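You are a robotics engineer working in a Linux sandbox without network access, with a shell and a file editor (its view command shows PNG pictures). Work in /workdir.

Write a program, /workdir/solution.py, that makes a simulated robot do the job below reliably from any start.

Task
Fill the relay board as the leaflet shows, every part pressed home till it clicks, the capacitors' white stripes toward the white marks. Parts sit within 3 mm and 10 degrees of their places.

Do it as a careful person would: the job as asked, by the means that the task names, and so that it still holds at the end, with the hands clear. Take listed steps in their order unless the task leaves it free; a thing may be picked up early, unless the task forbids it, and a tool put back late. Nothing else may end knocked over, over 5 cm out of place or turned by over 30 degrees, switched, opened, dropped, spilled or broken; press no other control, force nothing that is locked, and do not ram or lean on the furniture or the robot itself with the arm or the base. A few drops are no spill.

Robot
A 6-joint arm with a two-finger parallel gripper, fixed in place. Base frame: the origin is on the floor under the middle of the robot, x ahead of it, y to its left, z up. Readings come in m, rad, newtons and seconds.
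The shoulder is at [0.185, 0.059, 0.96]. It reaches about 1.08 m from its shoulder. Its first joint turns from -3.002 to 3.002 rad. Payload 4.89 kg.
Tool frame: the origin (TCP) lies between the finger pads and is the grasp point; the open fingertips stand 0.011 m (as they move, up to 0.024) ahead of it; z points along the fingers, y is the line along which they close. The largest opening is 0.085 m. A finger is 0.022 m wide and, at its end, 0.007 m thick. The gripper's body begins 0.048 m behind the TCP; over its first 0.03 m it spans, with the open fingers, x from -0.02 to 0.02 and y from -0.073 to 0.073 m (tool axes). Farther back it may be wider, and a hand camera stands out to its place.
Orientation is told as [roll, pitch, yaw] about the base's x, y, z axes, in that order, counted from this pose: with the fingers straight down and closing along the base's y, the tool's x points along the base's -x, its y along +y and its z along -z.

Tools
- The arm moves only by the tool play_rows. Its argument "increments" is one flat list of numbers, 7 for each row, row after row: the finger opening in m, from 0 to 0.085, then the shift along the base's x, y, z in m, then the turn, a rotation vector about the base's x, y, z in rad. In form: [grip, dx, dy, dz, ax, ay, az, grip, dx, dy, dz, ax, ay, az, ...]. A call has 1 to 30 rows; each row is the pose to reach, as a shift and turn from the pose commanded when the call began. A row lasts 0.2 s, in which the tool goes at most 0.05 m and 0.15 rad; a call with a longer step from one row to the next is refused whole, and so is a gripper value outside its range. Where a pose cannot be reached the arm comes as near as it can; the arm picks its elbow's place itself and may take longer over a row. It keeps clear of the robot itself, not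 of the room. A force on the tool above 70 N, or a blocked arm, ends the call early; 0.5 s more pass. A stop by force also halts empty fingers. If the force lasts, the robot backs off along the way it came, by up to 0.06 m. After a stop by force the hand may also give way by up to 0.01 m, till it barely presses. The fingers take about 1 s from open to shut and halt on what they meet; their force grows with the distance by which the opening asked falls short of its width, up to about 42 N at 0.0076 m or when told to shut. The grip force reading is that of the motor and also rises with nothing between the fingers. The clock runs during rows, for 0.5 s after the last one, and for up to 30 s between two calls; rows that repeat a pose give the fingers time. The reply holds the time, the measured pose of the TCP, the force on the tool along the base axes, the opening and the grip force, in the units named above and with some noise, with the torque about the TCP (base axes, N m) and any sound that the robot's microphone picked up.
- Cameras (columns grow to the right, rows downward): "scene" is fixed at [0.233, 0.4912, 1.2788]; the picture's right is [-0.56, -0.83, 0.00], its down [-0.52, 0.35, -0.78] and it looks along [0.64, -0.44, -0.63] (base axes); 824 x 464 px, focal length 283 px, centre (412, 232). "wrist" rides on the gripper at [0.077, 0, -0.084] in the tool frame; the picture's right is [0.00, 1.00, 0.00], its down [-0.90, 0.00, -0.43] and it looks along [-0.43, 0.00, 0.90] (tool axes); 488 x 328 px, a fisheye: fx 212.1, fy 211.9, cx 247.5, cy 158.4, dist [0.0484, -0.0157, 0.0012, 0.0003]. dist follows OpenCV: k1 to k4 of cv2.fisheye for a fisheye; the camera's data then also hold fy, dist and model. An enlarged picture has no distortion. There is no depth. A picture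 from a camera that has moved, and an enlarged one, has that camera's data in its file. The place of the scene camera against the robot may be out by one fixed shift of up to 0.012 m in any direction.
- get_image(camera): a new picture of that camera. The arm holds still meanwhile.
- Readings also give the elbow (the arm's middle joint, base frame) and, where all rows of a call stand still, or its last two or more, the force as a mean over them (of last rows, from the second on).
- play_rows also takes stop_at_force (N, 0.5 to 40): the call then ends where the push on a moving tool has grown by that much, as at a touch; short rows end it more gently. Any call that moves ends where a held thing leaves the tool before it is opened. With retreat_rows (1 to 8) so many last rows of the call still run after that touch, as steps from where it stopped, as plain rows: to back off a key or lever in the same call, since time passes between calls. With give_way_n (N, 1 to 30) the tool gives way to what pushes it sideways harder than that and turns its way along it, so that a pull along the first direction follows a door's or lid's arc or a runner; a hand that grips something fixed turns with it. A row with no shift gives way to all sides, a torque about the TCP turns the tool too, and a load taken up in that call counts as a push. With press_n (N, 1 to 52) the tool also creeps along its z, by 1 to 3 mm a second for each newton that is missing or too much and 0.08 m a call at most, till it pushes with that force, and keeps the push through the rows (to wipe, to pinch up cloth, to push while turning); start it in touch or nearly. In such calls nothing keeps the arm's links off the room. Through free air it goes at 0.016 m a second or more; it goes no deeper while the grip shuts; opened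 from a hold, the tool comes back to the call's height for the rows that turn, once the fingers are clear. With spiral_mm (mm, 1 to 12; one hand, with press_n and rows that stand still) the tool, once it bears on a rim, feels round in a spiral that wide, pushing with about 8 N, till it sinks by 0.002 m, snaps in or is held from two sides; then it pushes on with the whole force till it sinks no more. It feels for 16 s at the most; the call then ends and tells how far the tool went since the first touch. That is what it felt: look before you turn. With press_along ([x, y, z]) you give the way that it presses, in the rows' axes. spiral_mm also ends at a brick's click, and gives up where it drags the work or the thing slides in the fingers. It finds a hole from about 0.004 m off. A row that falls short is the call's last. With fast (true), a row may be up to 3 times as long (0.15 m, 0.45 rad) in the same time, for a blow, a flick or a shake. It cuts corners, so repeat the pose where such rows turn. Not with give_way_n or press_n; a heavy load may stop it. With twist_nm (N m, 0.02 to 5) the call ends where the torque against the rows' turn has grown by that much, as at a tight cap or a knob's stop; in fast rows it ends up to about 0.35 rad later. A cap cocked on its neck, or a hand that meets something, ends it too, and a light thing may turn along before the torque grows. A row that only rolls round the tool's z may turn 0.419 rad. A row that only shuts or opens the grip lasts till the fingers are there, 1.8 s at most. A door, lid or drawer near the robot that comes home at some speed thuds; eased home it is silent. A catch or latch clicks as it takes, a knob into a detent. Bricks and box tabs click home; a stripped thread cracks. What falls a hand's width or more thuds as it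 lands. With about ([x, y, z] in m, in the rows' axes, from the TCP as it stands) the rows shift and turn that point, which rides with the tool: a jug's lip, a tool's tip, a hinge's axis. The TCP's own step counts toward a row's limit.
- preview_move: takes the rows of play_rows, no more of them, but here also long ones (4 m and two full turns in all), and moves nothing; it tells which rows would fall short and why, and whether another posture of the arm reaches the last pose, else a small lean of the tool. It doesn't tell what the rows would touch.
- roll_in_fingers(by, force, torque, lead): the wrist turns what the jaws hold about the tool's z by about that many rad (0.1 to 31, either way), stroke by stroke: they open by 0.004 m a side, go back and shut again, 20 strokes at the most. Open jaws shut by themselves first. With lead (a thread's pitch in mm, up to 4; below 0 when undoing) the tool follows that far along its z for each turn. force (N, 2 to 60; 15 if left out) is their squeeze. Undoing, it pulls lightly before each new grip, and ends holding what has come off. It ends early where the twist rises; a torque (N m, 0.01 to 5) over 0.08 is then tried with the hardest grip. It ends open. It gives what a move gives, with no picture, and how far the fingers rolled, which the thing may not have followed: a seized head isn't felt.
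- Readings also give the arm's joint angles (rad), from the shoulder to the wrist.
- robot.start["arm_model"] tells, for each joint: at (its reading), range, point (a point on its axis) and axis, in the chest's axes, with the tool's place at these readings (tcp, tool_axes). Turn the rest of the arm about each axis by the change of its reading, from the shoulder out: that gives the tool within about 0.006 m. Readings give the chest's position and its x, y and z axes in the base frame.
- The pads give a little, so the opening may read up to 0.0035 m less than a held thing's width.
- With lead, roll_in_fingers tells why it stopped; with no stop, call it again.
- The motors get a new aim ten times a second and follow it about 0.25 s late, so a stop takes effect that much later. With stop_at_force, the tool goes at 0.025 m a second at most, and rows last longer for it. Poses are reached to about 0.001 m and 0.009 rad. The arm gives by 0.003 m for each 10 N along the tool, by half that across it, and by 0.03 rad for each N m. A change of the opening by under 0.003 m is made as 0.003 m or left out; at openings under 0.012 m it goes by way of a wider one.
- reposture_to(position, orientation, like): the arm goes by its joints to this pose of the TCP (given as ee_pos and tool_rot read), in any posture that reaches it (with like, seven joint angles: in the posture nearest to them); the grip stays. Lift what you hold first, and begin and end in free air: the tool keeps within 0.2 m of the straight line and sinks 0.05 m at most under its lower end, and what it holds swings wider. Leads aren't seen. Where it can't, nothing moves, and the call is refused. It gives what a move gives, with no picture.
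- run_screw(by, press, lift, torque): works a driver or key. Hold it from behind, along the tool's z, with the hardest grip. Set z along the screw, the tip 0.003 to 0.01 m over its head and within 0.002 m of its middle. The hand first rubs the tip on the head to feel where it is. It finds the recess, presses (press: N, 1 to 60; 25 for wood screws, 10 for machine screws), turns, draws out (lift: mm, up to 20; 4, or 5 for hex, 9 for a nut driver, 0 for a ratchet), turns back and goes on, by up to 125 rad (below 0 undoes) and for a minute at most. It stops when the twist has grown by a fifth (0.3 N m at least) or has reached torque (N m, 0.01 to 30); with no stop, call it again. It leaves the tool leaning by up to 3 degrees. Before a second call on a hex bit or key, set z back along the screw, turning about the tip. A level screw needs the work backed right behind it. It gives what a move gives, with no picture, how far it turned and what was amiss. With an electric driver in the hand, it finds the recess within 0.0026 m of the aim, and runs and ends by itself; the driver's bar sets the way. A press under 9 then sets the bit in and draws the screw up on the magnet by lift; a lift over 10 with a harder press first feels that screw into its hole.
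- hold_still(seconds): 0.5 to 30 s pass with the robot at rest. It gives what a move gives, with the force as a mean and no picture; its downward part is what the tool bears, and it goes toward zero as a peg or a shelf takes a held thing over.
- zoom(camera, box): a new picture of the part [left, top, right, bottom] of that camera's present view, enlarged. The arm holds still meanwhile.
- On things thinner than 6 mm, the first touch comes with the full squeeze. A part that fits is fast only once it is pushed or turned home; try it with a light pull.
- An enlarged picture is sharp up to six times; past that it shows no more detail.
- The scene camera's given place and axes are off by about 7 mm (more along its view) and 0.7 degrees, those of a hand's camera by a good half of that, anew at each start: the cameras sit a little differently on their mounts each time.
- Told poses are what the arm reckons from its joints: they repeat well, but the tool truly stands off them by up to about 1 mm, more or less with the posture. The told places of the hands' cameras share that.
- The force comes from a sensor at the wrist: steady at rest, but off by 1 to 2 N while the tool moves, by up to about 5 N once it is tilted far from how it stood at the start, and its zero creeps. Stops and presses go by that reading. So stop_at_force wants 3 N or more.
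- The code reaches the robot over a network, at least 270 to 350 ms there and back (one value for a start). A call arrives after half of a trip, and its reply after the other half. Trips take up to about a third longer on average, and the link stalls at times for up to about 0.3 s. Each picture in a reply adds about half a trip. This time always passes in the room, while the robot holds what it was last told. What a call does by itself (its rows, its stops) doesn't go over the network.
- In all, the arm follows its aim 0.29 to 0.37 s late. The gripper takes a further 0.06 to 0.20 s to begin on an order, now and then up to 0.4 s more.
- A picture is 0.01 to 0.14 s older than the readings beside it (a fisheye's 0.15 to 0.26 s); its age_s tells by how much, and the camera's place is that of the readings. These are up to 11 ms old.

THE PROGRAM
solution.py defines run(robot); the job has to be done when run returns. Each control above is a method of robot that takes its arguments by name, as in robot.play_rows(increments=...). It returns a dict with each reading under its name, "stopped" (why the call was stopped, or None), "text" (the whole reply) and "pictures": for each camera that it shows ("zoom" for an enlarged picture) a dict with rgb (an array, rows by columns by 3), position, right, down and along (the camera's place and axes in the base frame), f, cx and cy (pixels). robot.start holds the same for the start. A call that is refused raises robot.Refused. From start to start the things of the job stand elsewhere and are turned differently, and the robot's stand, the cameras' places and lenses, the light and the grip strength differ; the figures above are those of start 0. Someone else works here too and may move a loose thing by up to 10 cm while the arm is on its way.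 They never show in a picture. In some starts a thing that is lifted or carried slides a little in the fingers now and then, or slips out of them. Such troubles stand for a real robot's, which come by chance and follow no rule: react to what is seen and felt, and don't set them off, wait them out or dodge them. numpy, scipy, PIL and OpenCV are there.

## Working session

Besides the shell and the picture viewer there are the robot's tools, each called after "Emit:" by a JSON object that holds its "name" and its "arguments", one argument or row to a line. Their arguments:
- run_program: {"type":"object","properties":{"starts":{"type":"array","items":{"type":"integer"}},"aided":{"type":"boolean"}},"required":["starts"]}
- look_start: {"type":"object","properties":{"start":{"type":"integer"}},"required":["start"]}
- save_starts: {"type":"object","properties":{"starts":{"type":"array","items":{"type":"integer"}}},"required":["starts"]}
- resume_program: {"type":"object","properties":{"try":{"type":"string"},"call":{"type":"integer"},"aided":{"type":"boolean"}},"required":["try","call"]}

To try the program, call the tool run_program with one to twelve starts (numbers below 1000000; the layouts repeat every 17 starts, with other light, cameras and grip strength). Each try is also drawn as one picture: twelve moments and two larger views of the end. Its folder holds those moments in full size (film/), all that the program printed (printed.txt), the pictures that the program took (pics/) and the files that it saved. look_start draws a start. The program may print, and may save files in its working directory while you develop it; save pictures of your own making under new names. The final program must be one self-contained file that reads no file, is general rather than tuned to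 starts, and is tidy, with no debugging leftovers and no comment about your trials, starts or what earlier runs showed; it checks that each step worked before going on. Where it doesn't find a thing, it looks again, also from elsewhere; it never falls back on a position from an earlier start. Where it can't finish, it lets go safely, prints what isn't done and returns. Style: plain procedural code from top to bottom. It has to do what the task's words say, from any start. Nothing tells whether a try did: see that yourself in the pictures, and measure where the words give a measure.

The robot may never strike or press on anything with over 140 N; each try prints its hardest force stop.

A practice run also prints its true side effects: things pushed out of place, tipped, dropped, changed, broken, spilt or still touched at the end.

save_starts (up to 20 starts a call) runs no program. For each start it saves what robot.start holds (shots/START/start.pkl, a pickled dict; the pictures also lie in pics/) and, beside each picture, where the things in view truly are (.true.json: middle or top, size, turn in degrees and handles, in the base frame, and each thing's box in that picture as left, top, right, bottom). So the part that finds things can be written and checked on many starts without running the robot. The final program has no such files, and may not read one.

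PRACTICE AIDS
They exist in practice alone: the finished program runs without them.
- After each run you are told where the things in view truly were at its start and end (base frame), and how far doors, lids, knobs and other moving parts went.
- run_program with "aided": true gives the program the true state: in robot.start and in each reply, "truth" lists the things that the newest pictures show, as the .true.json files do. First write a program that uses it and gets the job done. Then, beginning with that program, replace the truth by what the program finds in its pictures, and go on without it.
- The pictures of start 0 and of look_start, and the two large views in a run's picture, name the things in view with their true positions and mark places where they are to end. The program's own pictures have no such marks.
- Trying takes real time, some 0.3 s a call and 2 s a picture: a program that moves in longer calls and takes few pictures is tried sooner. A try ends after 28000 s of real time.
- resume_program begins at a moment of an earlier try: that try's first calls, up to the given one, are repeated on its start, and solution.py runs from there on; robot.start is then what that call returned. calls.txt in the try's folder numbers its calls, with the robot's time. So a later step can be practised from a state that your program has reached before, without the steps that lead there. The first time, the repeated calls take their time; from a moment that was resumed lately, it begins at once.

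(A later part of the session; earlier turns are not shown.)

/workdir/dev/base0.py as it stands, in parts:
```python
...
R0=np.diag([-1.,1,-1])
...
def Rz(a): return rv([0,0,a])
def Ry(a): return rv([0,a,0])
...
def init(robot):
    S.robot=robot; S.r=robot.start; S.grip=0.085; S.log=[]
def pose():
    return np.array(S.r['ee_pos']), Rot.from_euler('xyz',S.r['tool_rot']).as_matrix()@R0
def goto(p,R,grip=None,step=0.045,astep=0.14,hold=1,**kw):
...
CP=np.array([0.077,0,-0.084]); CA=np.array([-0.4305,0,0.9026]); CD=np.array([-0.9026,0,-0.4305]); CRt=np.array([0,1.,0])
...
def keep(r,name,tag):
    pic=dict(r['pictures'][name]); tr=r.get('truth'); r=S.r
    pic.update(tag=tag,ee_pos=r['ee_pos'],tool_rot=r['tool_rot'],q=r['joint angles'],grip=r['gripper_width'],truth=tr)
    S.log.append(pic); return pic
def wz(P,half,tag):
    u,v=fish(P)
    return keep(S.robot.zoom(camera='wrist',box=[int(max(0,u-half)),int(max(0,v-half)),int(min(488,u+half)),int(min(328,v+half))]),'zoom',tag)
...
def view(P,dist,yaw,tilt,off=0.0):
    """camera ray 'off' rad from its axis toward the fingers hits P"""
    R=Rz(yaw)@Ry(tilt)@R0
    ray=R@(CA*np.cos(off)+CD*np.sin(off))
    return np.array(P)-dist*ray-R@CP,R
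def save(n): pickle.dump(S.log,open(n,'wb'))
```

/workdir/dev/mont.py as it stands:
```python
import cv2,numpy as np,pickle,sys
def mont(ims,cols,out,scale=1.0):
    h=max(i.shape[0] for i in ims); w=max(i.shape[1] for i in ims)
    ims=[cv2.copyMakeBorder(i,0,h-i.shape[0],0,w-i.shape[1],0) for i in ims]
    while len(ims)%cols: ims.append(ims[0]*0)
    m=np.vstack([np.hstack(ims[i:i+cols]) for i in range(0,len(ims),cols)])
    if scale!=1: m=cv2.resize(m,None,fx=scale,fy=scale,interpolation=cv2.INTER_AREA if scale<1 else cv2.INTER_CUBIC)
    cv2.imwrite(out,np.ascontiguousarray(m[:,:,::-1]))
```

View /workdir/v/a.png

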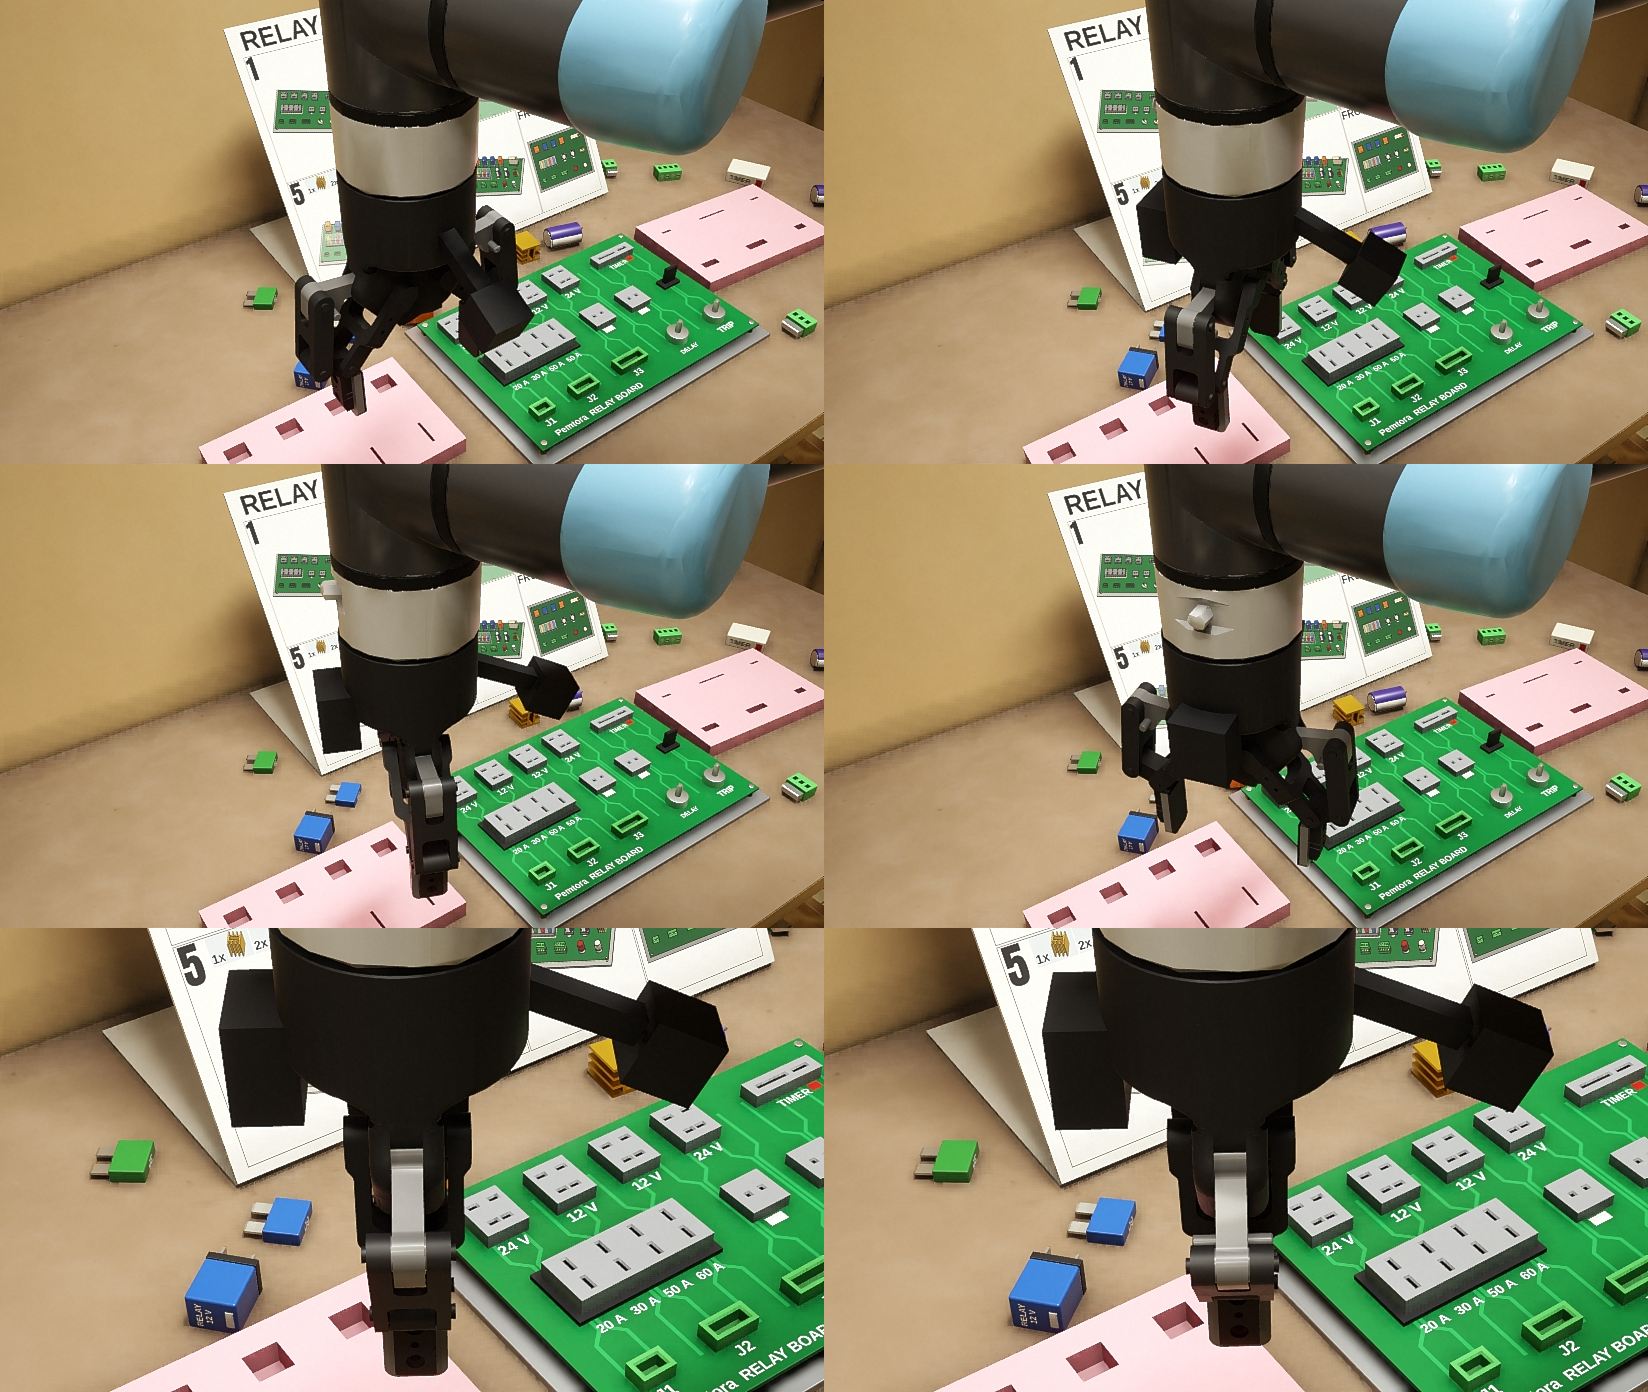

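View /workdir/v/b.png

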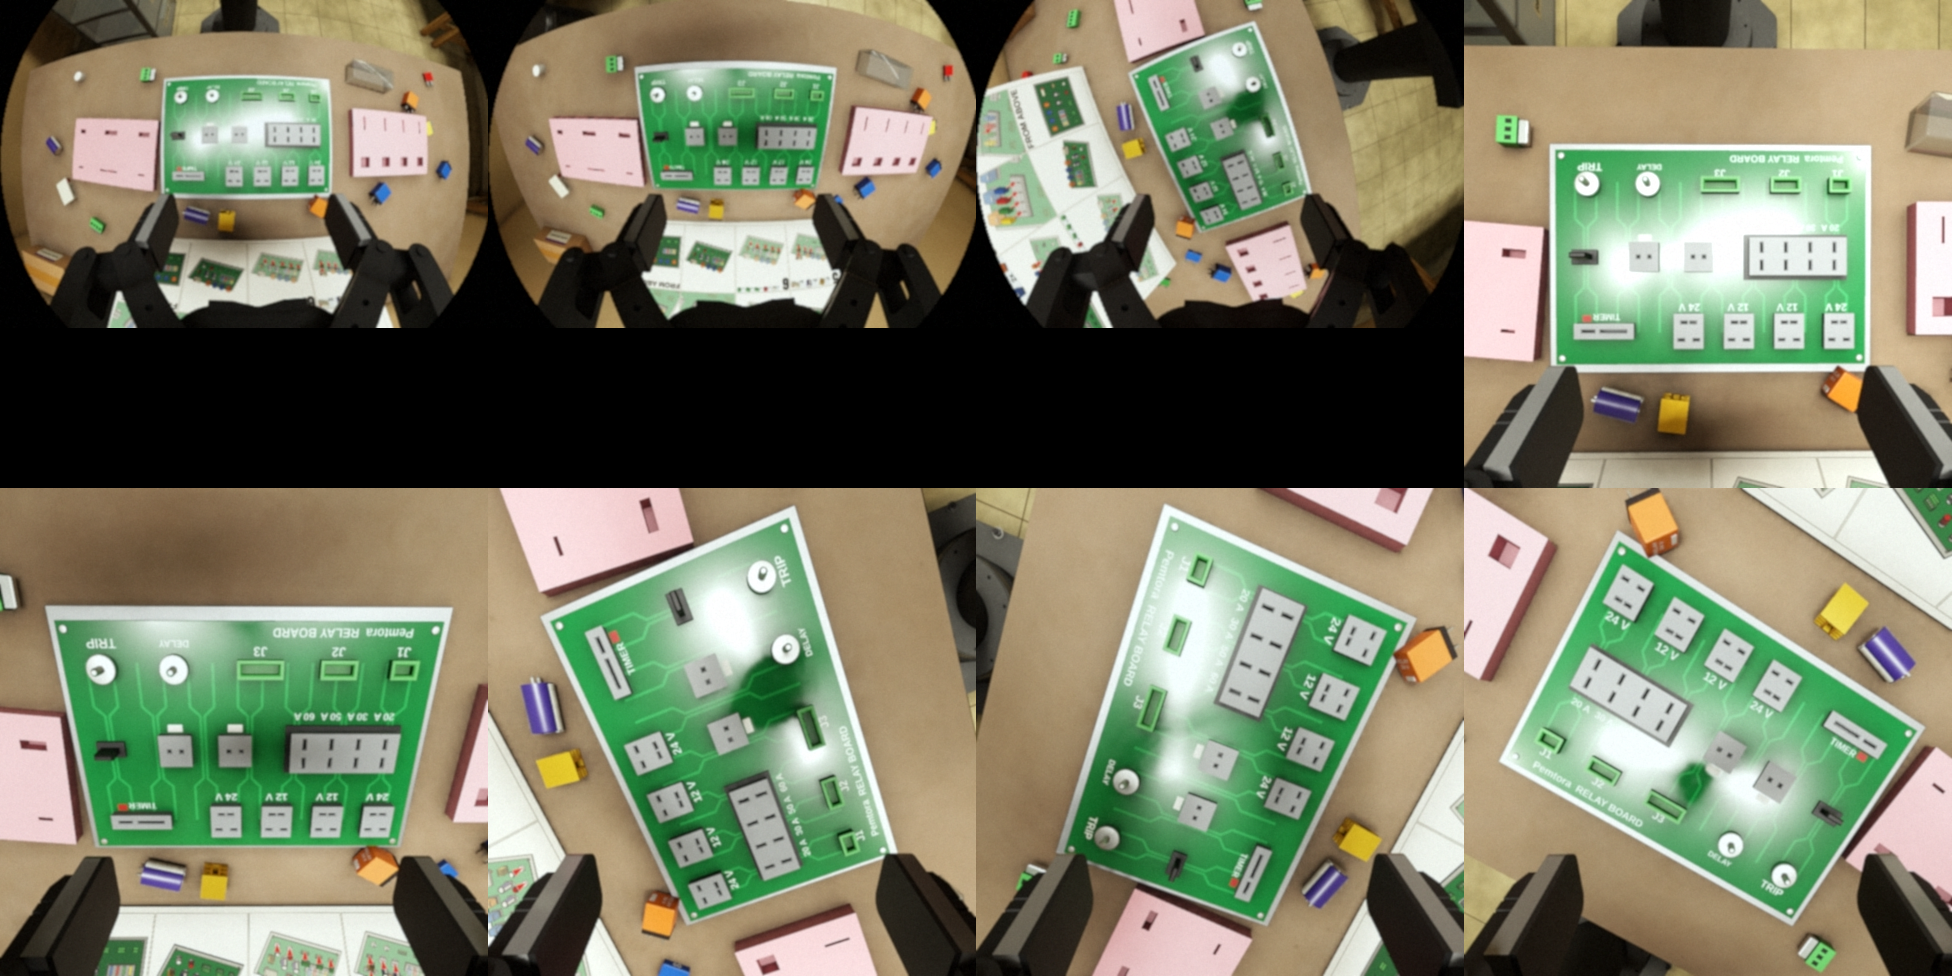

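```bash
cd /workdir; cat > dev/e2.py <<'E'
def run(robot):
    init(robot)
    T={t['name']+str(i):t for i,t in enumerate(robot.start['truth'])}
    goto([0.55,0.0,1.0],R0)
    # board quarters
    for P in ([0.61,0.10,0.755],[0.69,0.10,0.755],[0.69,-0.04,0.755],[0.61,-0.04,0.755]):
        for yaw,tilt in [(0,0.44),(0,-0.1),(1.57,0.0),(-1.57,0.0)]:
            goto(*view(P,0.20,yaw,tilt,-0.05))
            wz(P,95,'board')
    def close(P,tag,views,d=0.16,half=45):
        p,R=pose(); goto([p[0],p[1],max(p[2],0.88)],R)
        first=True
        for yaw,tilt in views:
            p,R=view(P,d,yaw,tilt,0.0)
            if first: goto(p+[0,0,0.06],R); first=False
            goto(p,R); wz(P,half,tag)
    V=[(0,0.44),(0,-0.15),(1.57,-0.15),(-1.57,-0.15),(-3.0,-0.15)]
    close([0.714,0.492,0.751],'relay',V)
    close([0.502,0.46,0.744],'fuse',V)
    close([0.531,0.268,0.758],'cover',V,d=0.19,half=75)
    close([0.67,0.32,0.75],'foamL',V[:3],d=0.28,half=100)
    close([0.531,-0.156,0.747],'plug3',V)
    close([0.67,-0.24,0.75],'foamR',V[:3],d=0.28,half=100)
    close([0.659,-0.402,0.752],'cap',V)
    close([0.762,-0.366,0.748],'timer',V,half=55)
    close([0.829,-0.279,0.747],'plug4',V[1:4])
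    close([0.515,-0.325,0.749],'knob',V)
    close([0.797,-0.005,0.751],'sink',[(0,0.44),(0,-0.1),(1.3,0.2),(-1.3,0.2)],d=0.2)
    save('log.pkl')
E
cat dev/base0.py dev/e2.py > solution.py
```

```text
(no output)
```

Emit:
{"name": "run_program", "arguments": {
  "starts": [0],
  "aided": true
}}

```text
start 0: the program ran to its end; ended at 303 s after 151 calls; force stops 0; side effects: none; picture: runs/005_start0/film.png
truly, at the start (base frame, m): orange relay middle [0.572, 0.374, 0.751], turned 124.0 degrees; blue relay middle [0.76, 0.286, 0.751], turned 132.0 degrees; blue relay middle [0.714, 0.492, 0.751], turned -43.0 degrees; orange relay middle [0.777, 0.162, 0.754], turned 0.0 degrees; cream timer module middle [0.762, -0.366, 0.748], turned -153.0 degrees; yellow fuse middle [0.621, 0.442, 0.744], turned 110.0 degrees; green fuse middle [0.896, 0.286, 0.744], turned 54.0 degrees; red fuse middle [0.502, 0.46, 0.744], turned 15.0 degrees; blue fuse middle [0.798, 0.236, 0.744], turned 46.0 degrees; clear fuse cover middle [0.531, 0.268, 0.758], turned -98.0 degrees; purple capacitor middle [0.659, -0.402, 0.752], turned -127.0 degrees; purple capacitor middle [0.788, -0.061, 0.752], turned -105.0 degrees; two-way terminal plug middle [0.876, -0.22, 0.747], turned 64.0 degrees; three-way terminal plug middle [0.531, -0.156, 0.747], turned -3.0 degrees; four-way terminal plug middle [0.829, -0.279, 0.747], turned -116.0 degrees; gold heat sink middle [0.797, -0.005, 0.751], turned -4.0 degrees
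truly, at the end (base frame, m): orange relay middle [0.572, 0.374, 0.751], turned 124.0 degrees; blue relay middle [0.76, 0.286, 0.751], turned 132.0 degrees; blue relay middle [0.714, 0.492, 0.751], turned -43.0 degrees; orange relay middle [0.777, 0.162, 0.754], turned 0.0 degrees; cream timer module middle [0.762, -0.366, 0.748], turned -153.0 degrees; yellow fuse middle [0.621, 0.442, 0.744], turned 110.0 degrees; green fuse middle [0.896, 0.286, 0.744], turned 54.0 degrees; red fuse middle [0.502, 0.46, 0.744], turned 15.0 degrees; blue fuse middle [0.798, 0.236, 0.744], turned 46.0 degrees; clear fuse cover middle [0.531, 0.268, 0.758], turned -98.0 degrees; purple capacitor middle [0.659, -0.402, 0.752], turned -127.0 degrees; purple capacitor middle [0.788, -0.061, 0.752], turned -105.0 degrees; two-way terminal plug middle [0.876, -0.22, 0.747], turned 64.0 degrees; three-way terminal plug middle [0.526, -0.252, 0.747], turned -3.0 degrees; four-way terminal plug middle [0.829, -0.279, 0.747], turned -116.0 degrees; gold heat sink middle [0.797, -0.005, 0.751], turned -4.0 degrees
```

```bash
cd /workdir; python3 - <<'E'
import sys; sys.path.insert(0,'dev')
from mont import *
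L=pickle.load(open('runs/005_start0/log.pkl','rb'))
g=lambda t,ix:[[p['rgb'] for p in L if p['tag']==t][i] for i in ix]
mont(g('relay',[0,1,2,3])+g('fuse',[0,1,2,4])+g('cover',[0,1,2,3]),4,'v/a.png')
mont(g('cap',[0,1,2,3])+g('timer',[0,1,2,3])+g('plug4',[0,1,2])+g('sink',[0])+g('sink',[1,2])+g('knob',[0,1]),4,'v/b.png')
E
```

```text
(no output)
```

View /workdir/v/a.png

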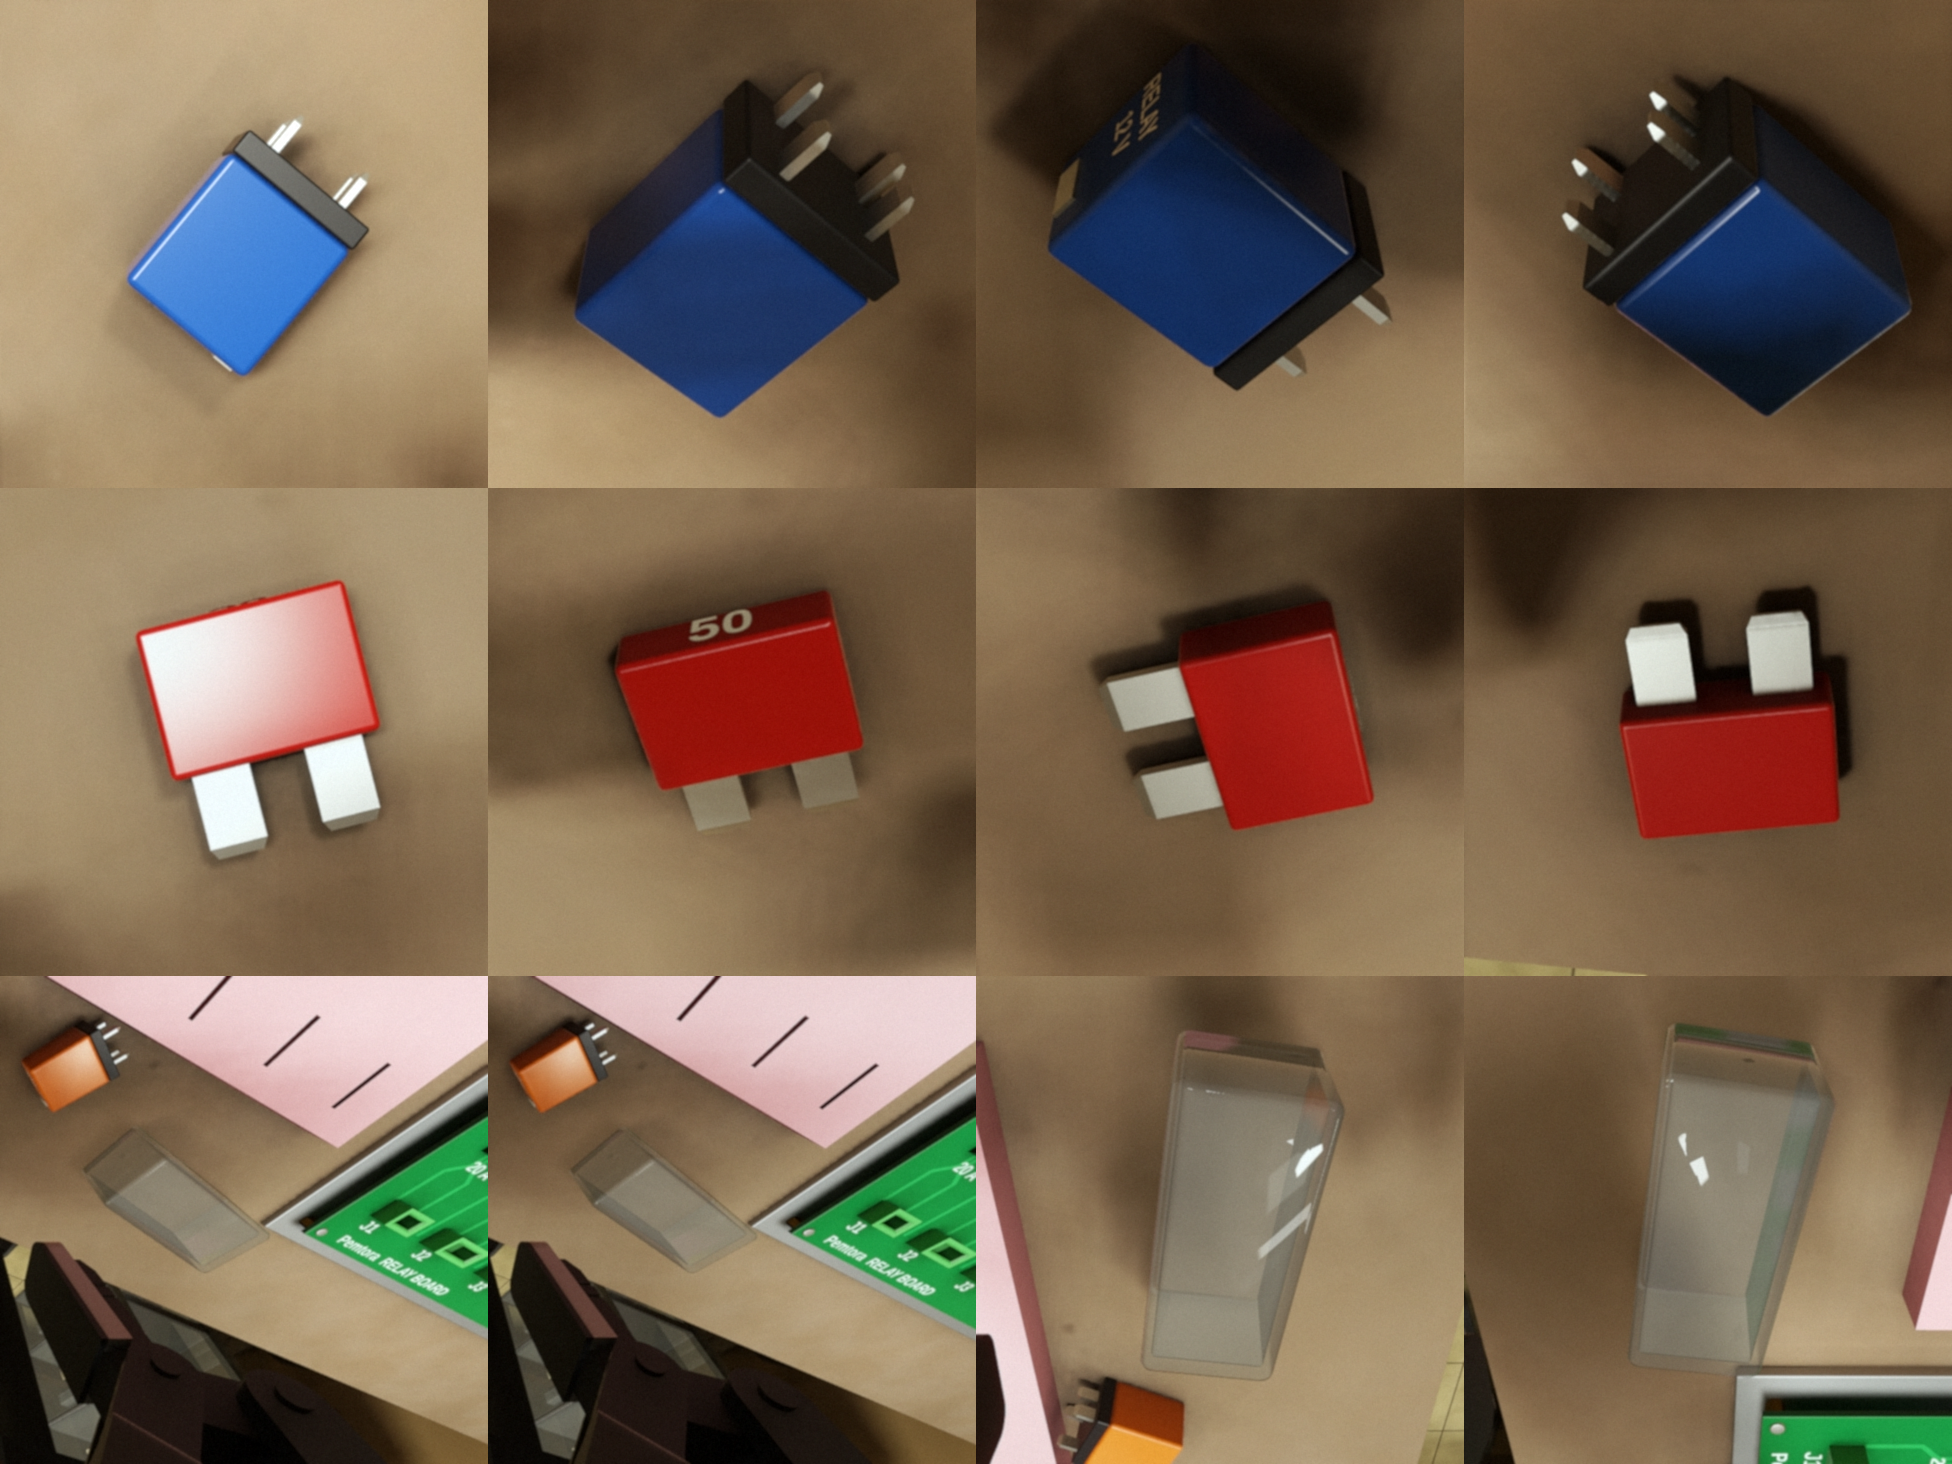

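View /workdir/v/b.png

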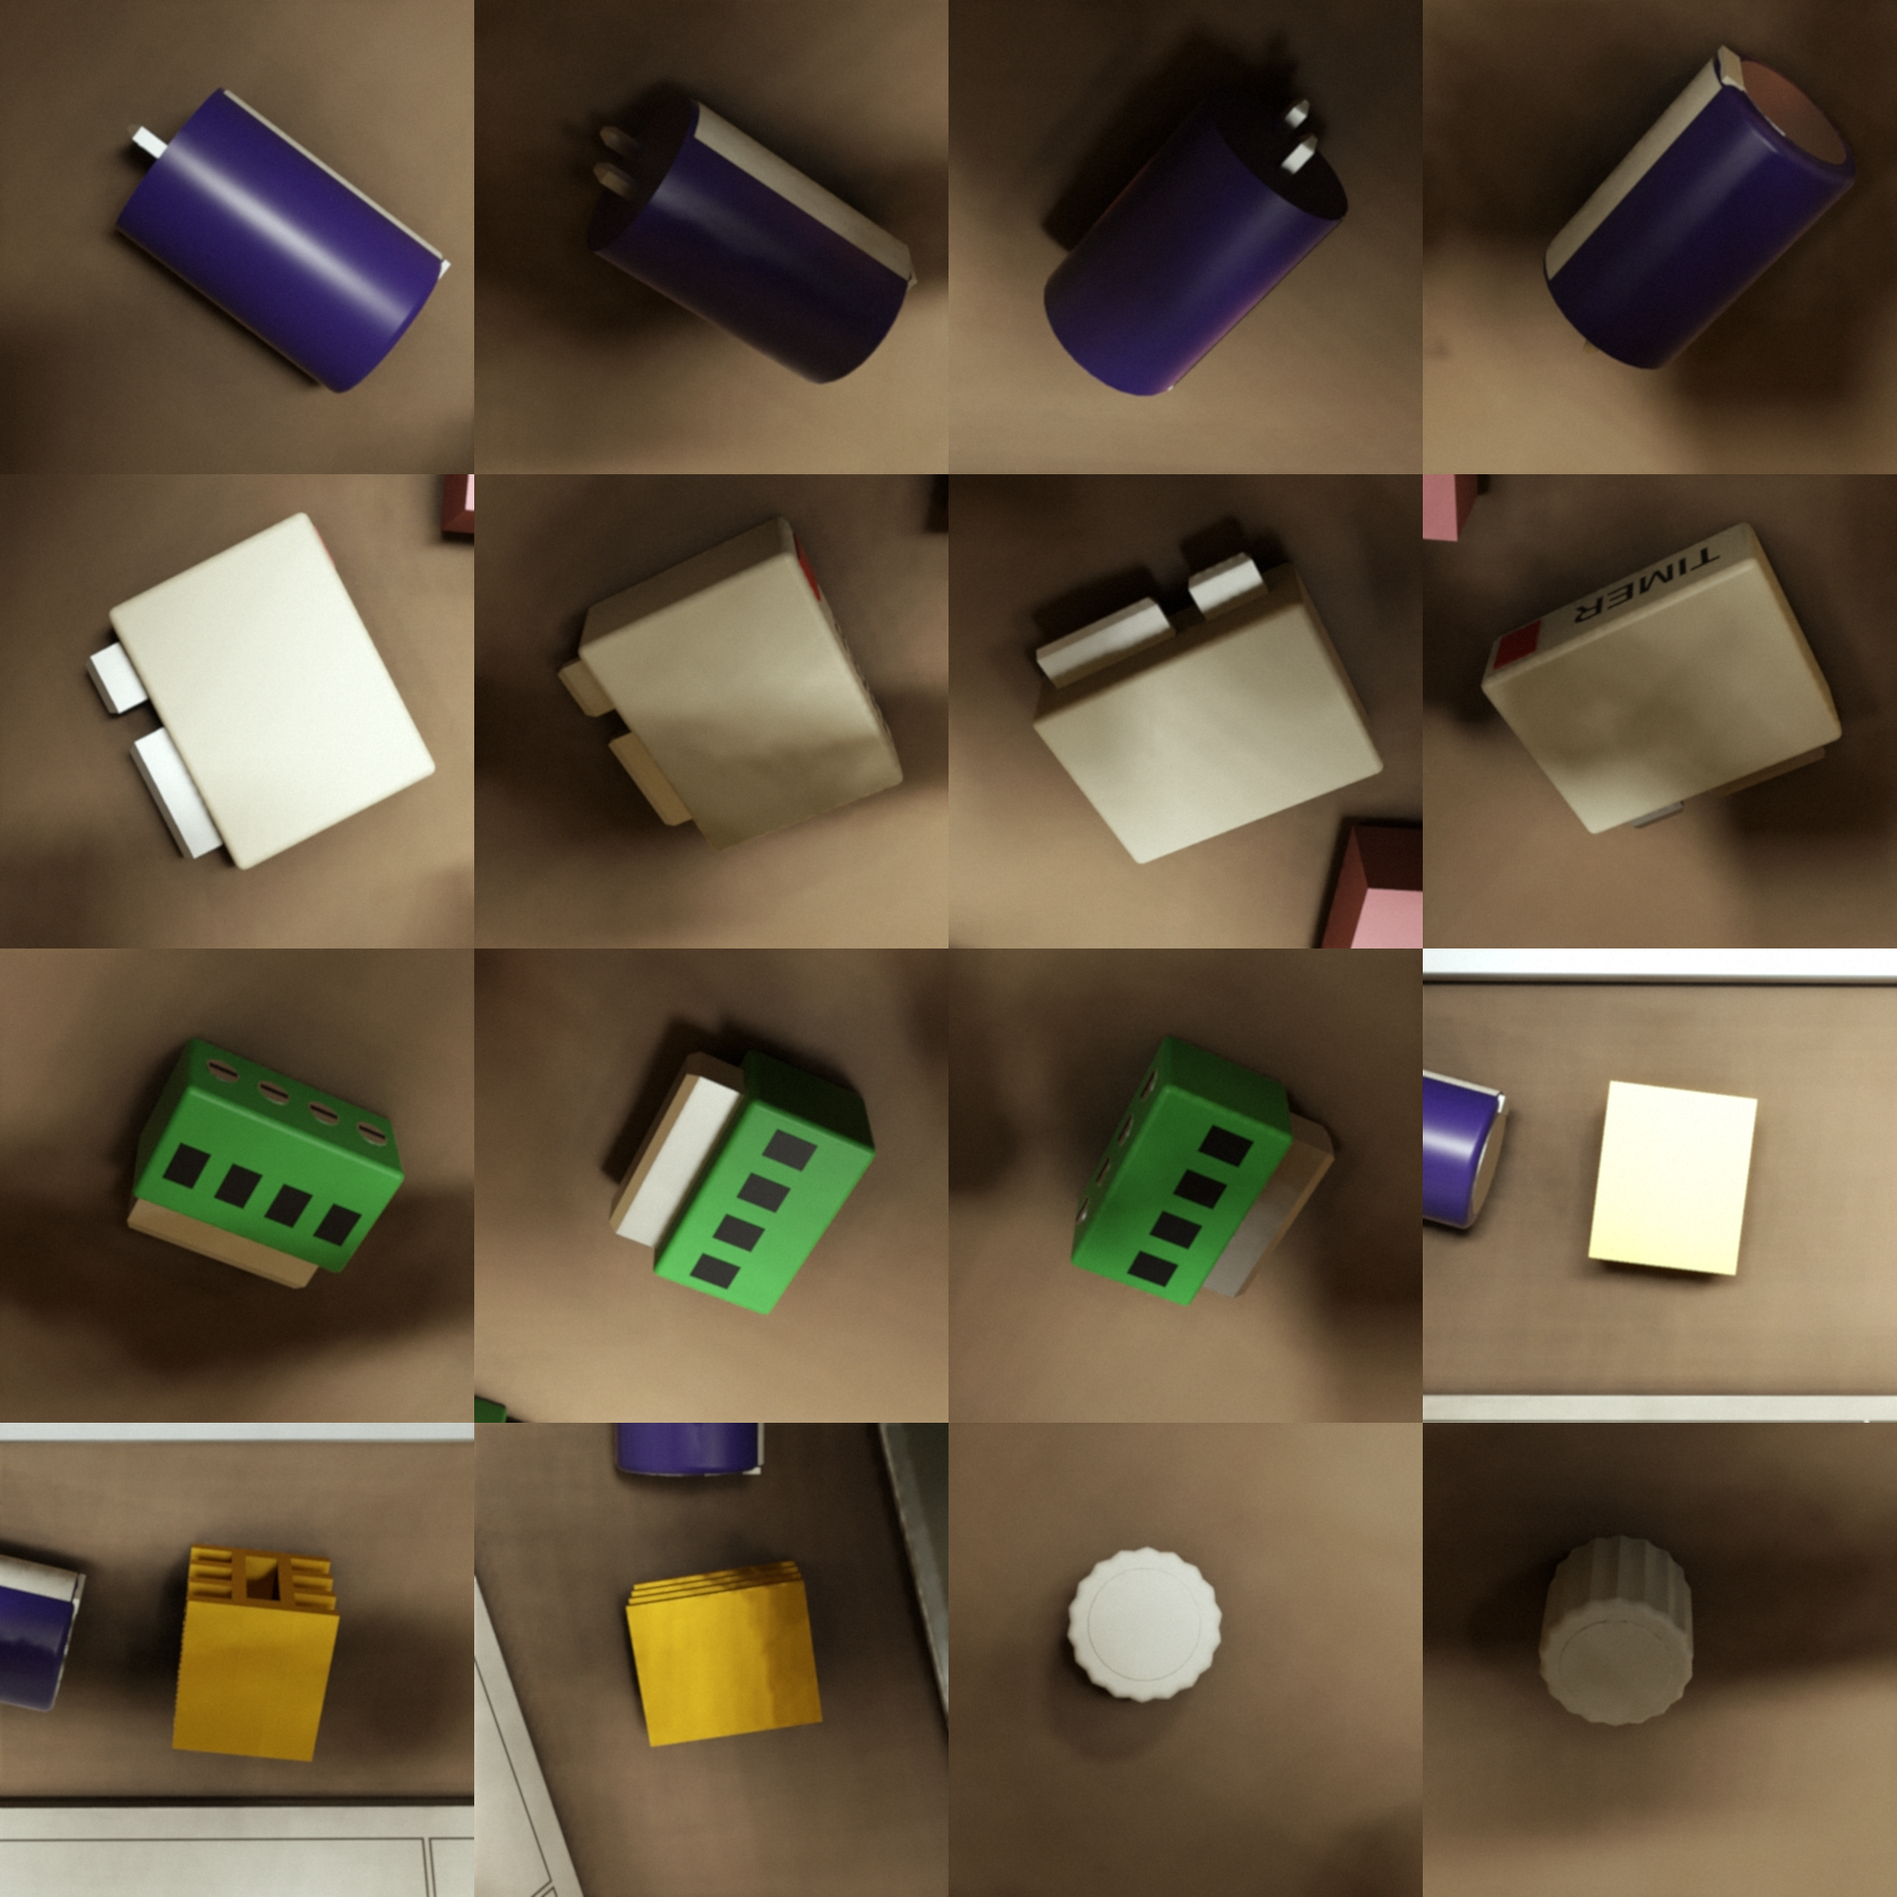

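```bash
cd /workdir; cat > dev/ortho.py <<'E'
import numpy as np,cv2
def cam(p): return np.array(p['position']),np.array([p['right'],p['down'],p['along']]).T
def proj(p,P,C=None,R=None):
    if C is None: C,R=cam(p)
    v=(np.asarray(P)-C)@R
    return np.stack([p['cx']+p['f']*v[...,0]/v[...,2],p['cy']+p['f']*v[...,1]/v[...,2]],-1)
def ortho(p,O,ex,ey,w,h,res,C=None,R=None):
    u=(np.arange(int(w/res))+.5)*res-w/2; v=h/2-(np.arange(int(h/res))+.5)*res
    P=np.array(O)+u[None,:,None]*np.array(ex)+v[:,None,None]*np.array(ey)
    m=proj(p,P,C,R).astype(np.float32)
    return cv2.remap(p['rgb'],m[...,0],m[...,1],cv2.INTER_CUBIC)
E
python3 - <<'E'
import sys; sys.path.insert(0,'dev')
from mont import *
L=pickle.load(open('runs/005_start0/log.pkl','rb'))
g=lambda t,ix:[[p['rgb'] for p in L if p['tag']==t][i] for i in ix]
mont(g('board',[1,5,9,13,2,7,10,15])+g('foamL',[0,1])+g('foamR',[0,1]),4,'v/a.png')
print([(p['f'],p['cx'],p['cy']) for p in L[:3]])
E
```

```text
[(471.7, 245.2, 276.7), (471.7, 242.4, 276.7), (471.7, 248.3, 276.7)]
```

View /workdir/v/a.png

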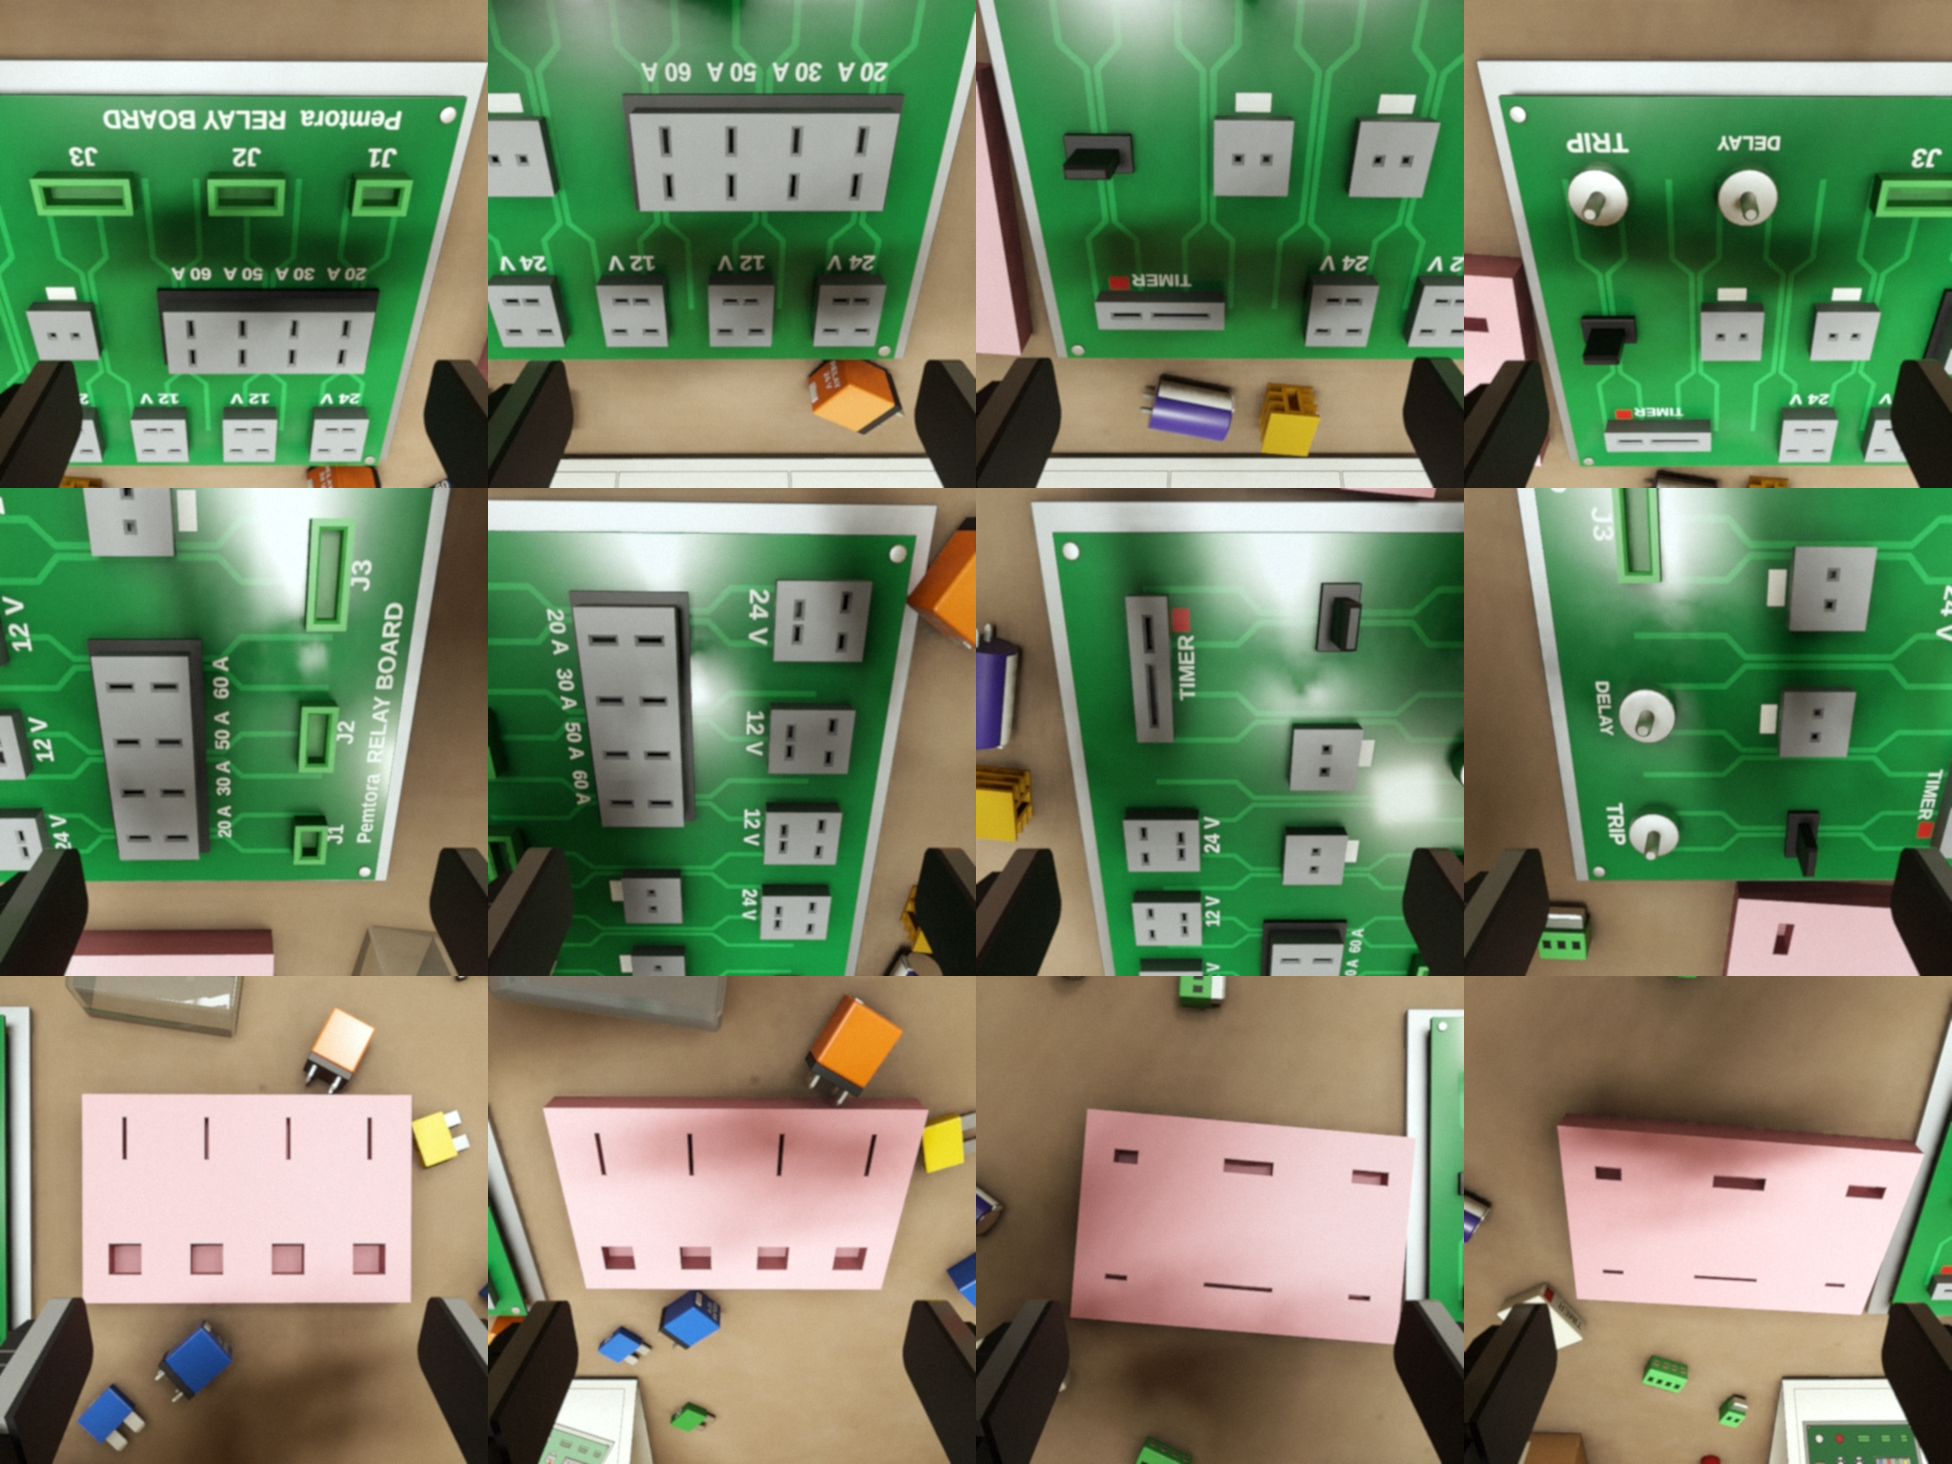

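```bash
cd /workdir; cat >> dev/base0.py <<'E'
def ik(p,R):
    W=np.array(p)-0.242*R[:,2]-[0.06,0,0.96]; r=np.hypot(W[0],W[1])
    q1=np.arctan2(W[1],W[0])-np.arcsin(0.134/r)
    ph,b,c=Rot.from_matrix(Rz(-q1)@R@R0).as_euler('YXZ')
    u=np.sqrt(r*r-0.134**2)-0.1*np.cos(ph); z=W[2]+0.1*np.sin(ph)
    ce=(u*u+z*z-0.425**2-0.392**2)/(2*0.425*0.392)
    if abs(ce)>1: return None
    q4=np.arccos(ce); q2=np.arctan2(u,z)-np.arctan2(0.392*np.sin(q4),0.425+0.392*ce)
    return np.array([q1,q2,0,q4,q2+q4-ph,np.pi/2-b,-c])
E
python3 - <<'E'
exec(open('/workdir/dev/base0.py').read())
L=pickle.load(open('/workdir/runs/005_start0/log.pkl','rb'))
e=[]
for p in L:
    R=Rot.from_euler('xyz',p['tool_rot']).as_matrix()@R0
    q=ik(p['ee_pos'],R)
    if q is None: print('none',p['q']); continue
    e.append(np.abs(q-p['q']).max())
    C=R.T@(p['position']-p['ee_pos'])
print(np.round(e,3)); print(C, R.T@p['along'],R.T@p['down'])
E
cat > dev/e3.py <<'E'
def run(robot):
    init(robot)
    t0=time.time()
    c=robot.start['pictures']['scene']
    def shot(box,tag): keep(robot.zoom(camera='wrist',box=box),'zoom',tag)
    def campose(C,yaw,tilt):
        R=Rz(yaw)@Ry(tilt)@R0
        return np.array(C)-R@CP,R
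    p,R=pose(); goto([p[0],p[1],1.08],R)
    goto(*campose([0.52,0,1.22],0,0.0))
    keep(robot.get_image(camera='wrist'),'wrist','first')
    shot([120,0,375,200],'first')
    for C,yaw,tilt in [((0.52,0.36,1.13),0,0.1),((0.70,0.36,1.15),0,0.0),((0.68,0.0,1.15),0,0.0),((0.70,-0.36,1.15),0,0.0),((0.52,-0.36,1.13),0,0.1),((0.52,0.0,1.13),0,0.1)]:
        goto(*campose(C,yaw,tilt))
        shot([140,0,355,200],'tile')
        keep(robot.get_image(camera='wrist'),'wrist','full')
    goto(*campose((0.6,0.0,1.12),0,-0.8))
    shot([130,0,365,200],'leaflet')
    save('log.pkl')
    print(t0,time.time())
E
cat dev/base0.py dev/e3.py > solution.py
```

```text
none [-0.559, 1.436, 0.0, 0.037, 1.093, 1.801, -0.518]
[0.002 0.001 0.001 0.001 0.001 0.002 0.001 0.001 0.002 0.001 0.001 0.001
 0.001 0.001 0.002 0.003 0.001 0.002 0.001 0.001 0.002 0.001 0.001 0.001
 0.002 0.001 0.001 0.001 0.001 0.001 0.001 0.001 0.001 0.001 0.002 0.001
 0.002 0.001 0.001 0.001 0.001 0.001 0.001 0.001 0.001 0.002 0.002 0.002
 0.002 0.001 0.002 0.002 0.001 0.001 0.002 0.001 0.001 0.002 0.001 0.003
 0.002 0.001 0.001]
[ 0.07630881 -0.00010404 -0.0848899 ] [-0.43092739  0.00191586  0.90231778] [-9.02385460e-01  8.48035731e-04 -4.30997672e-01]
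```

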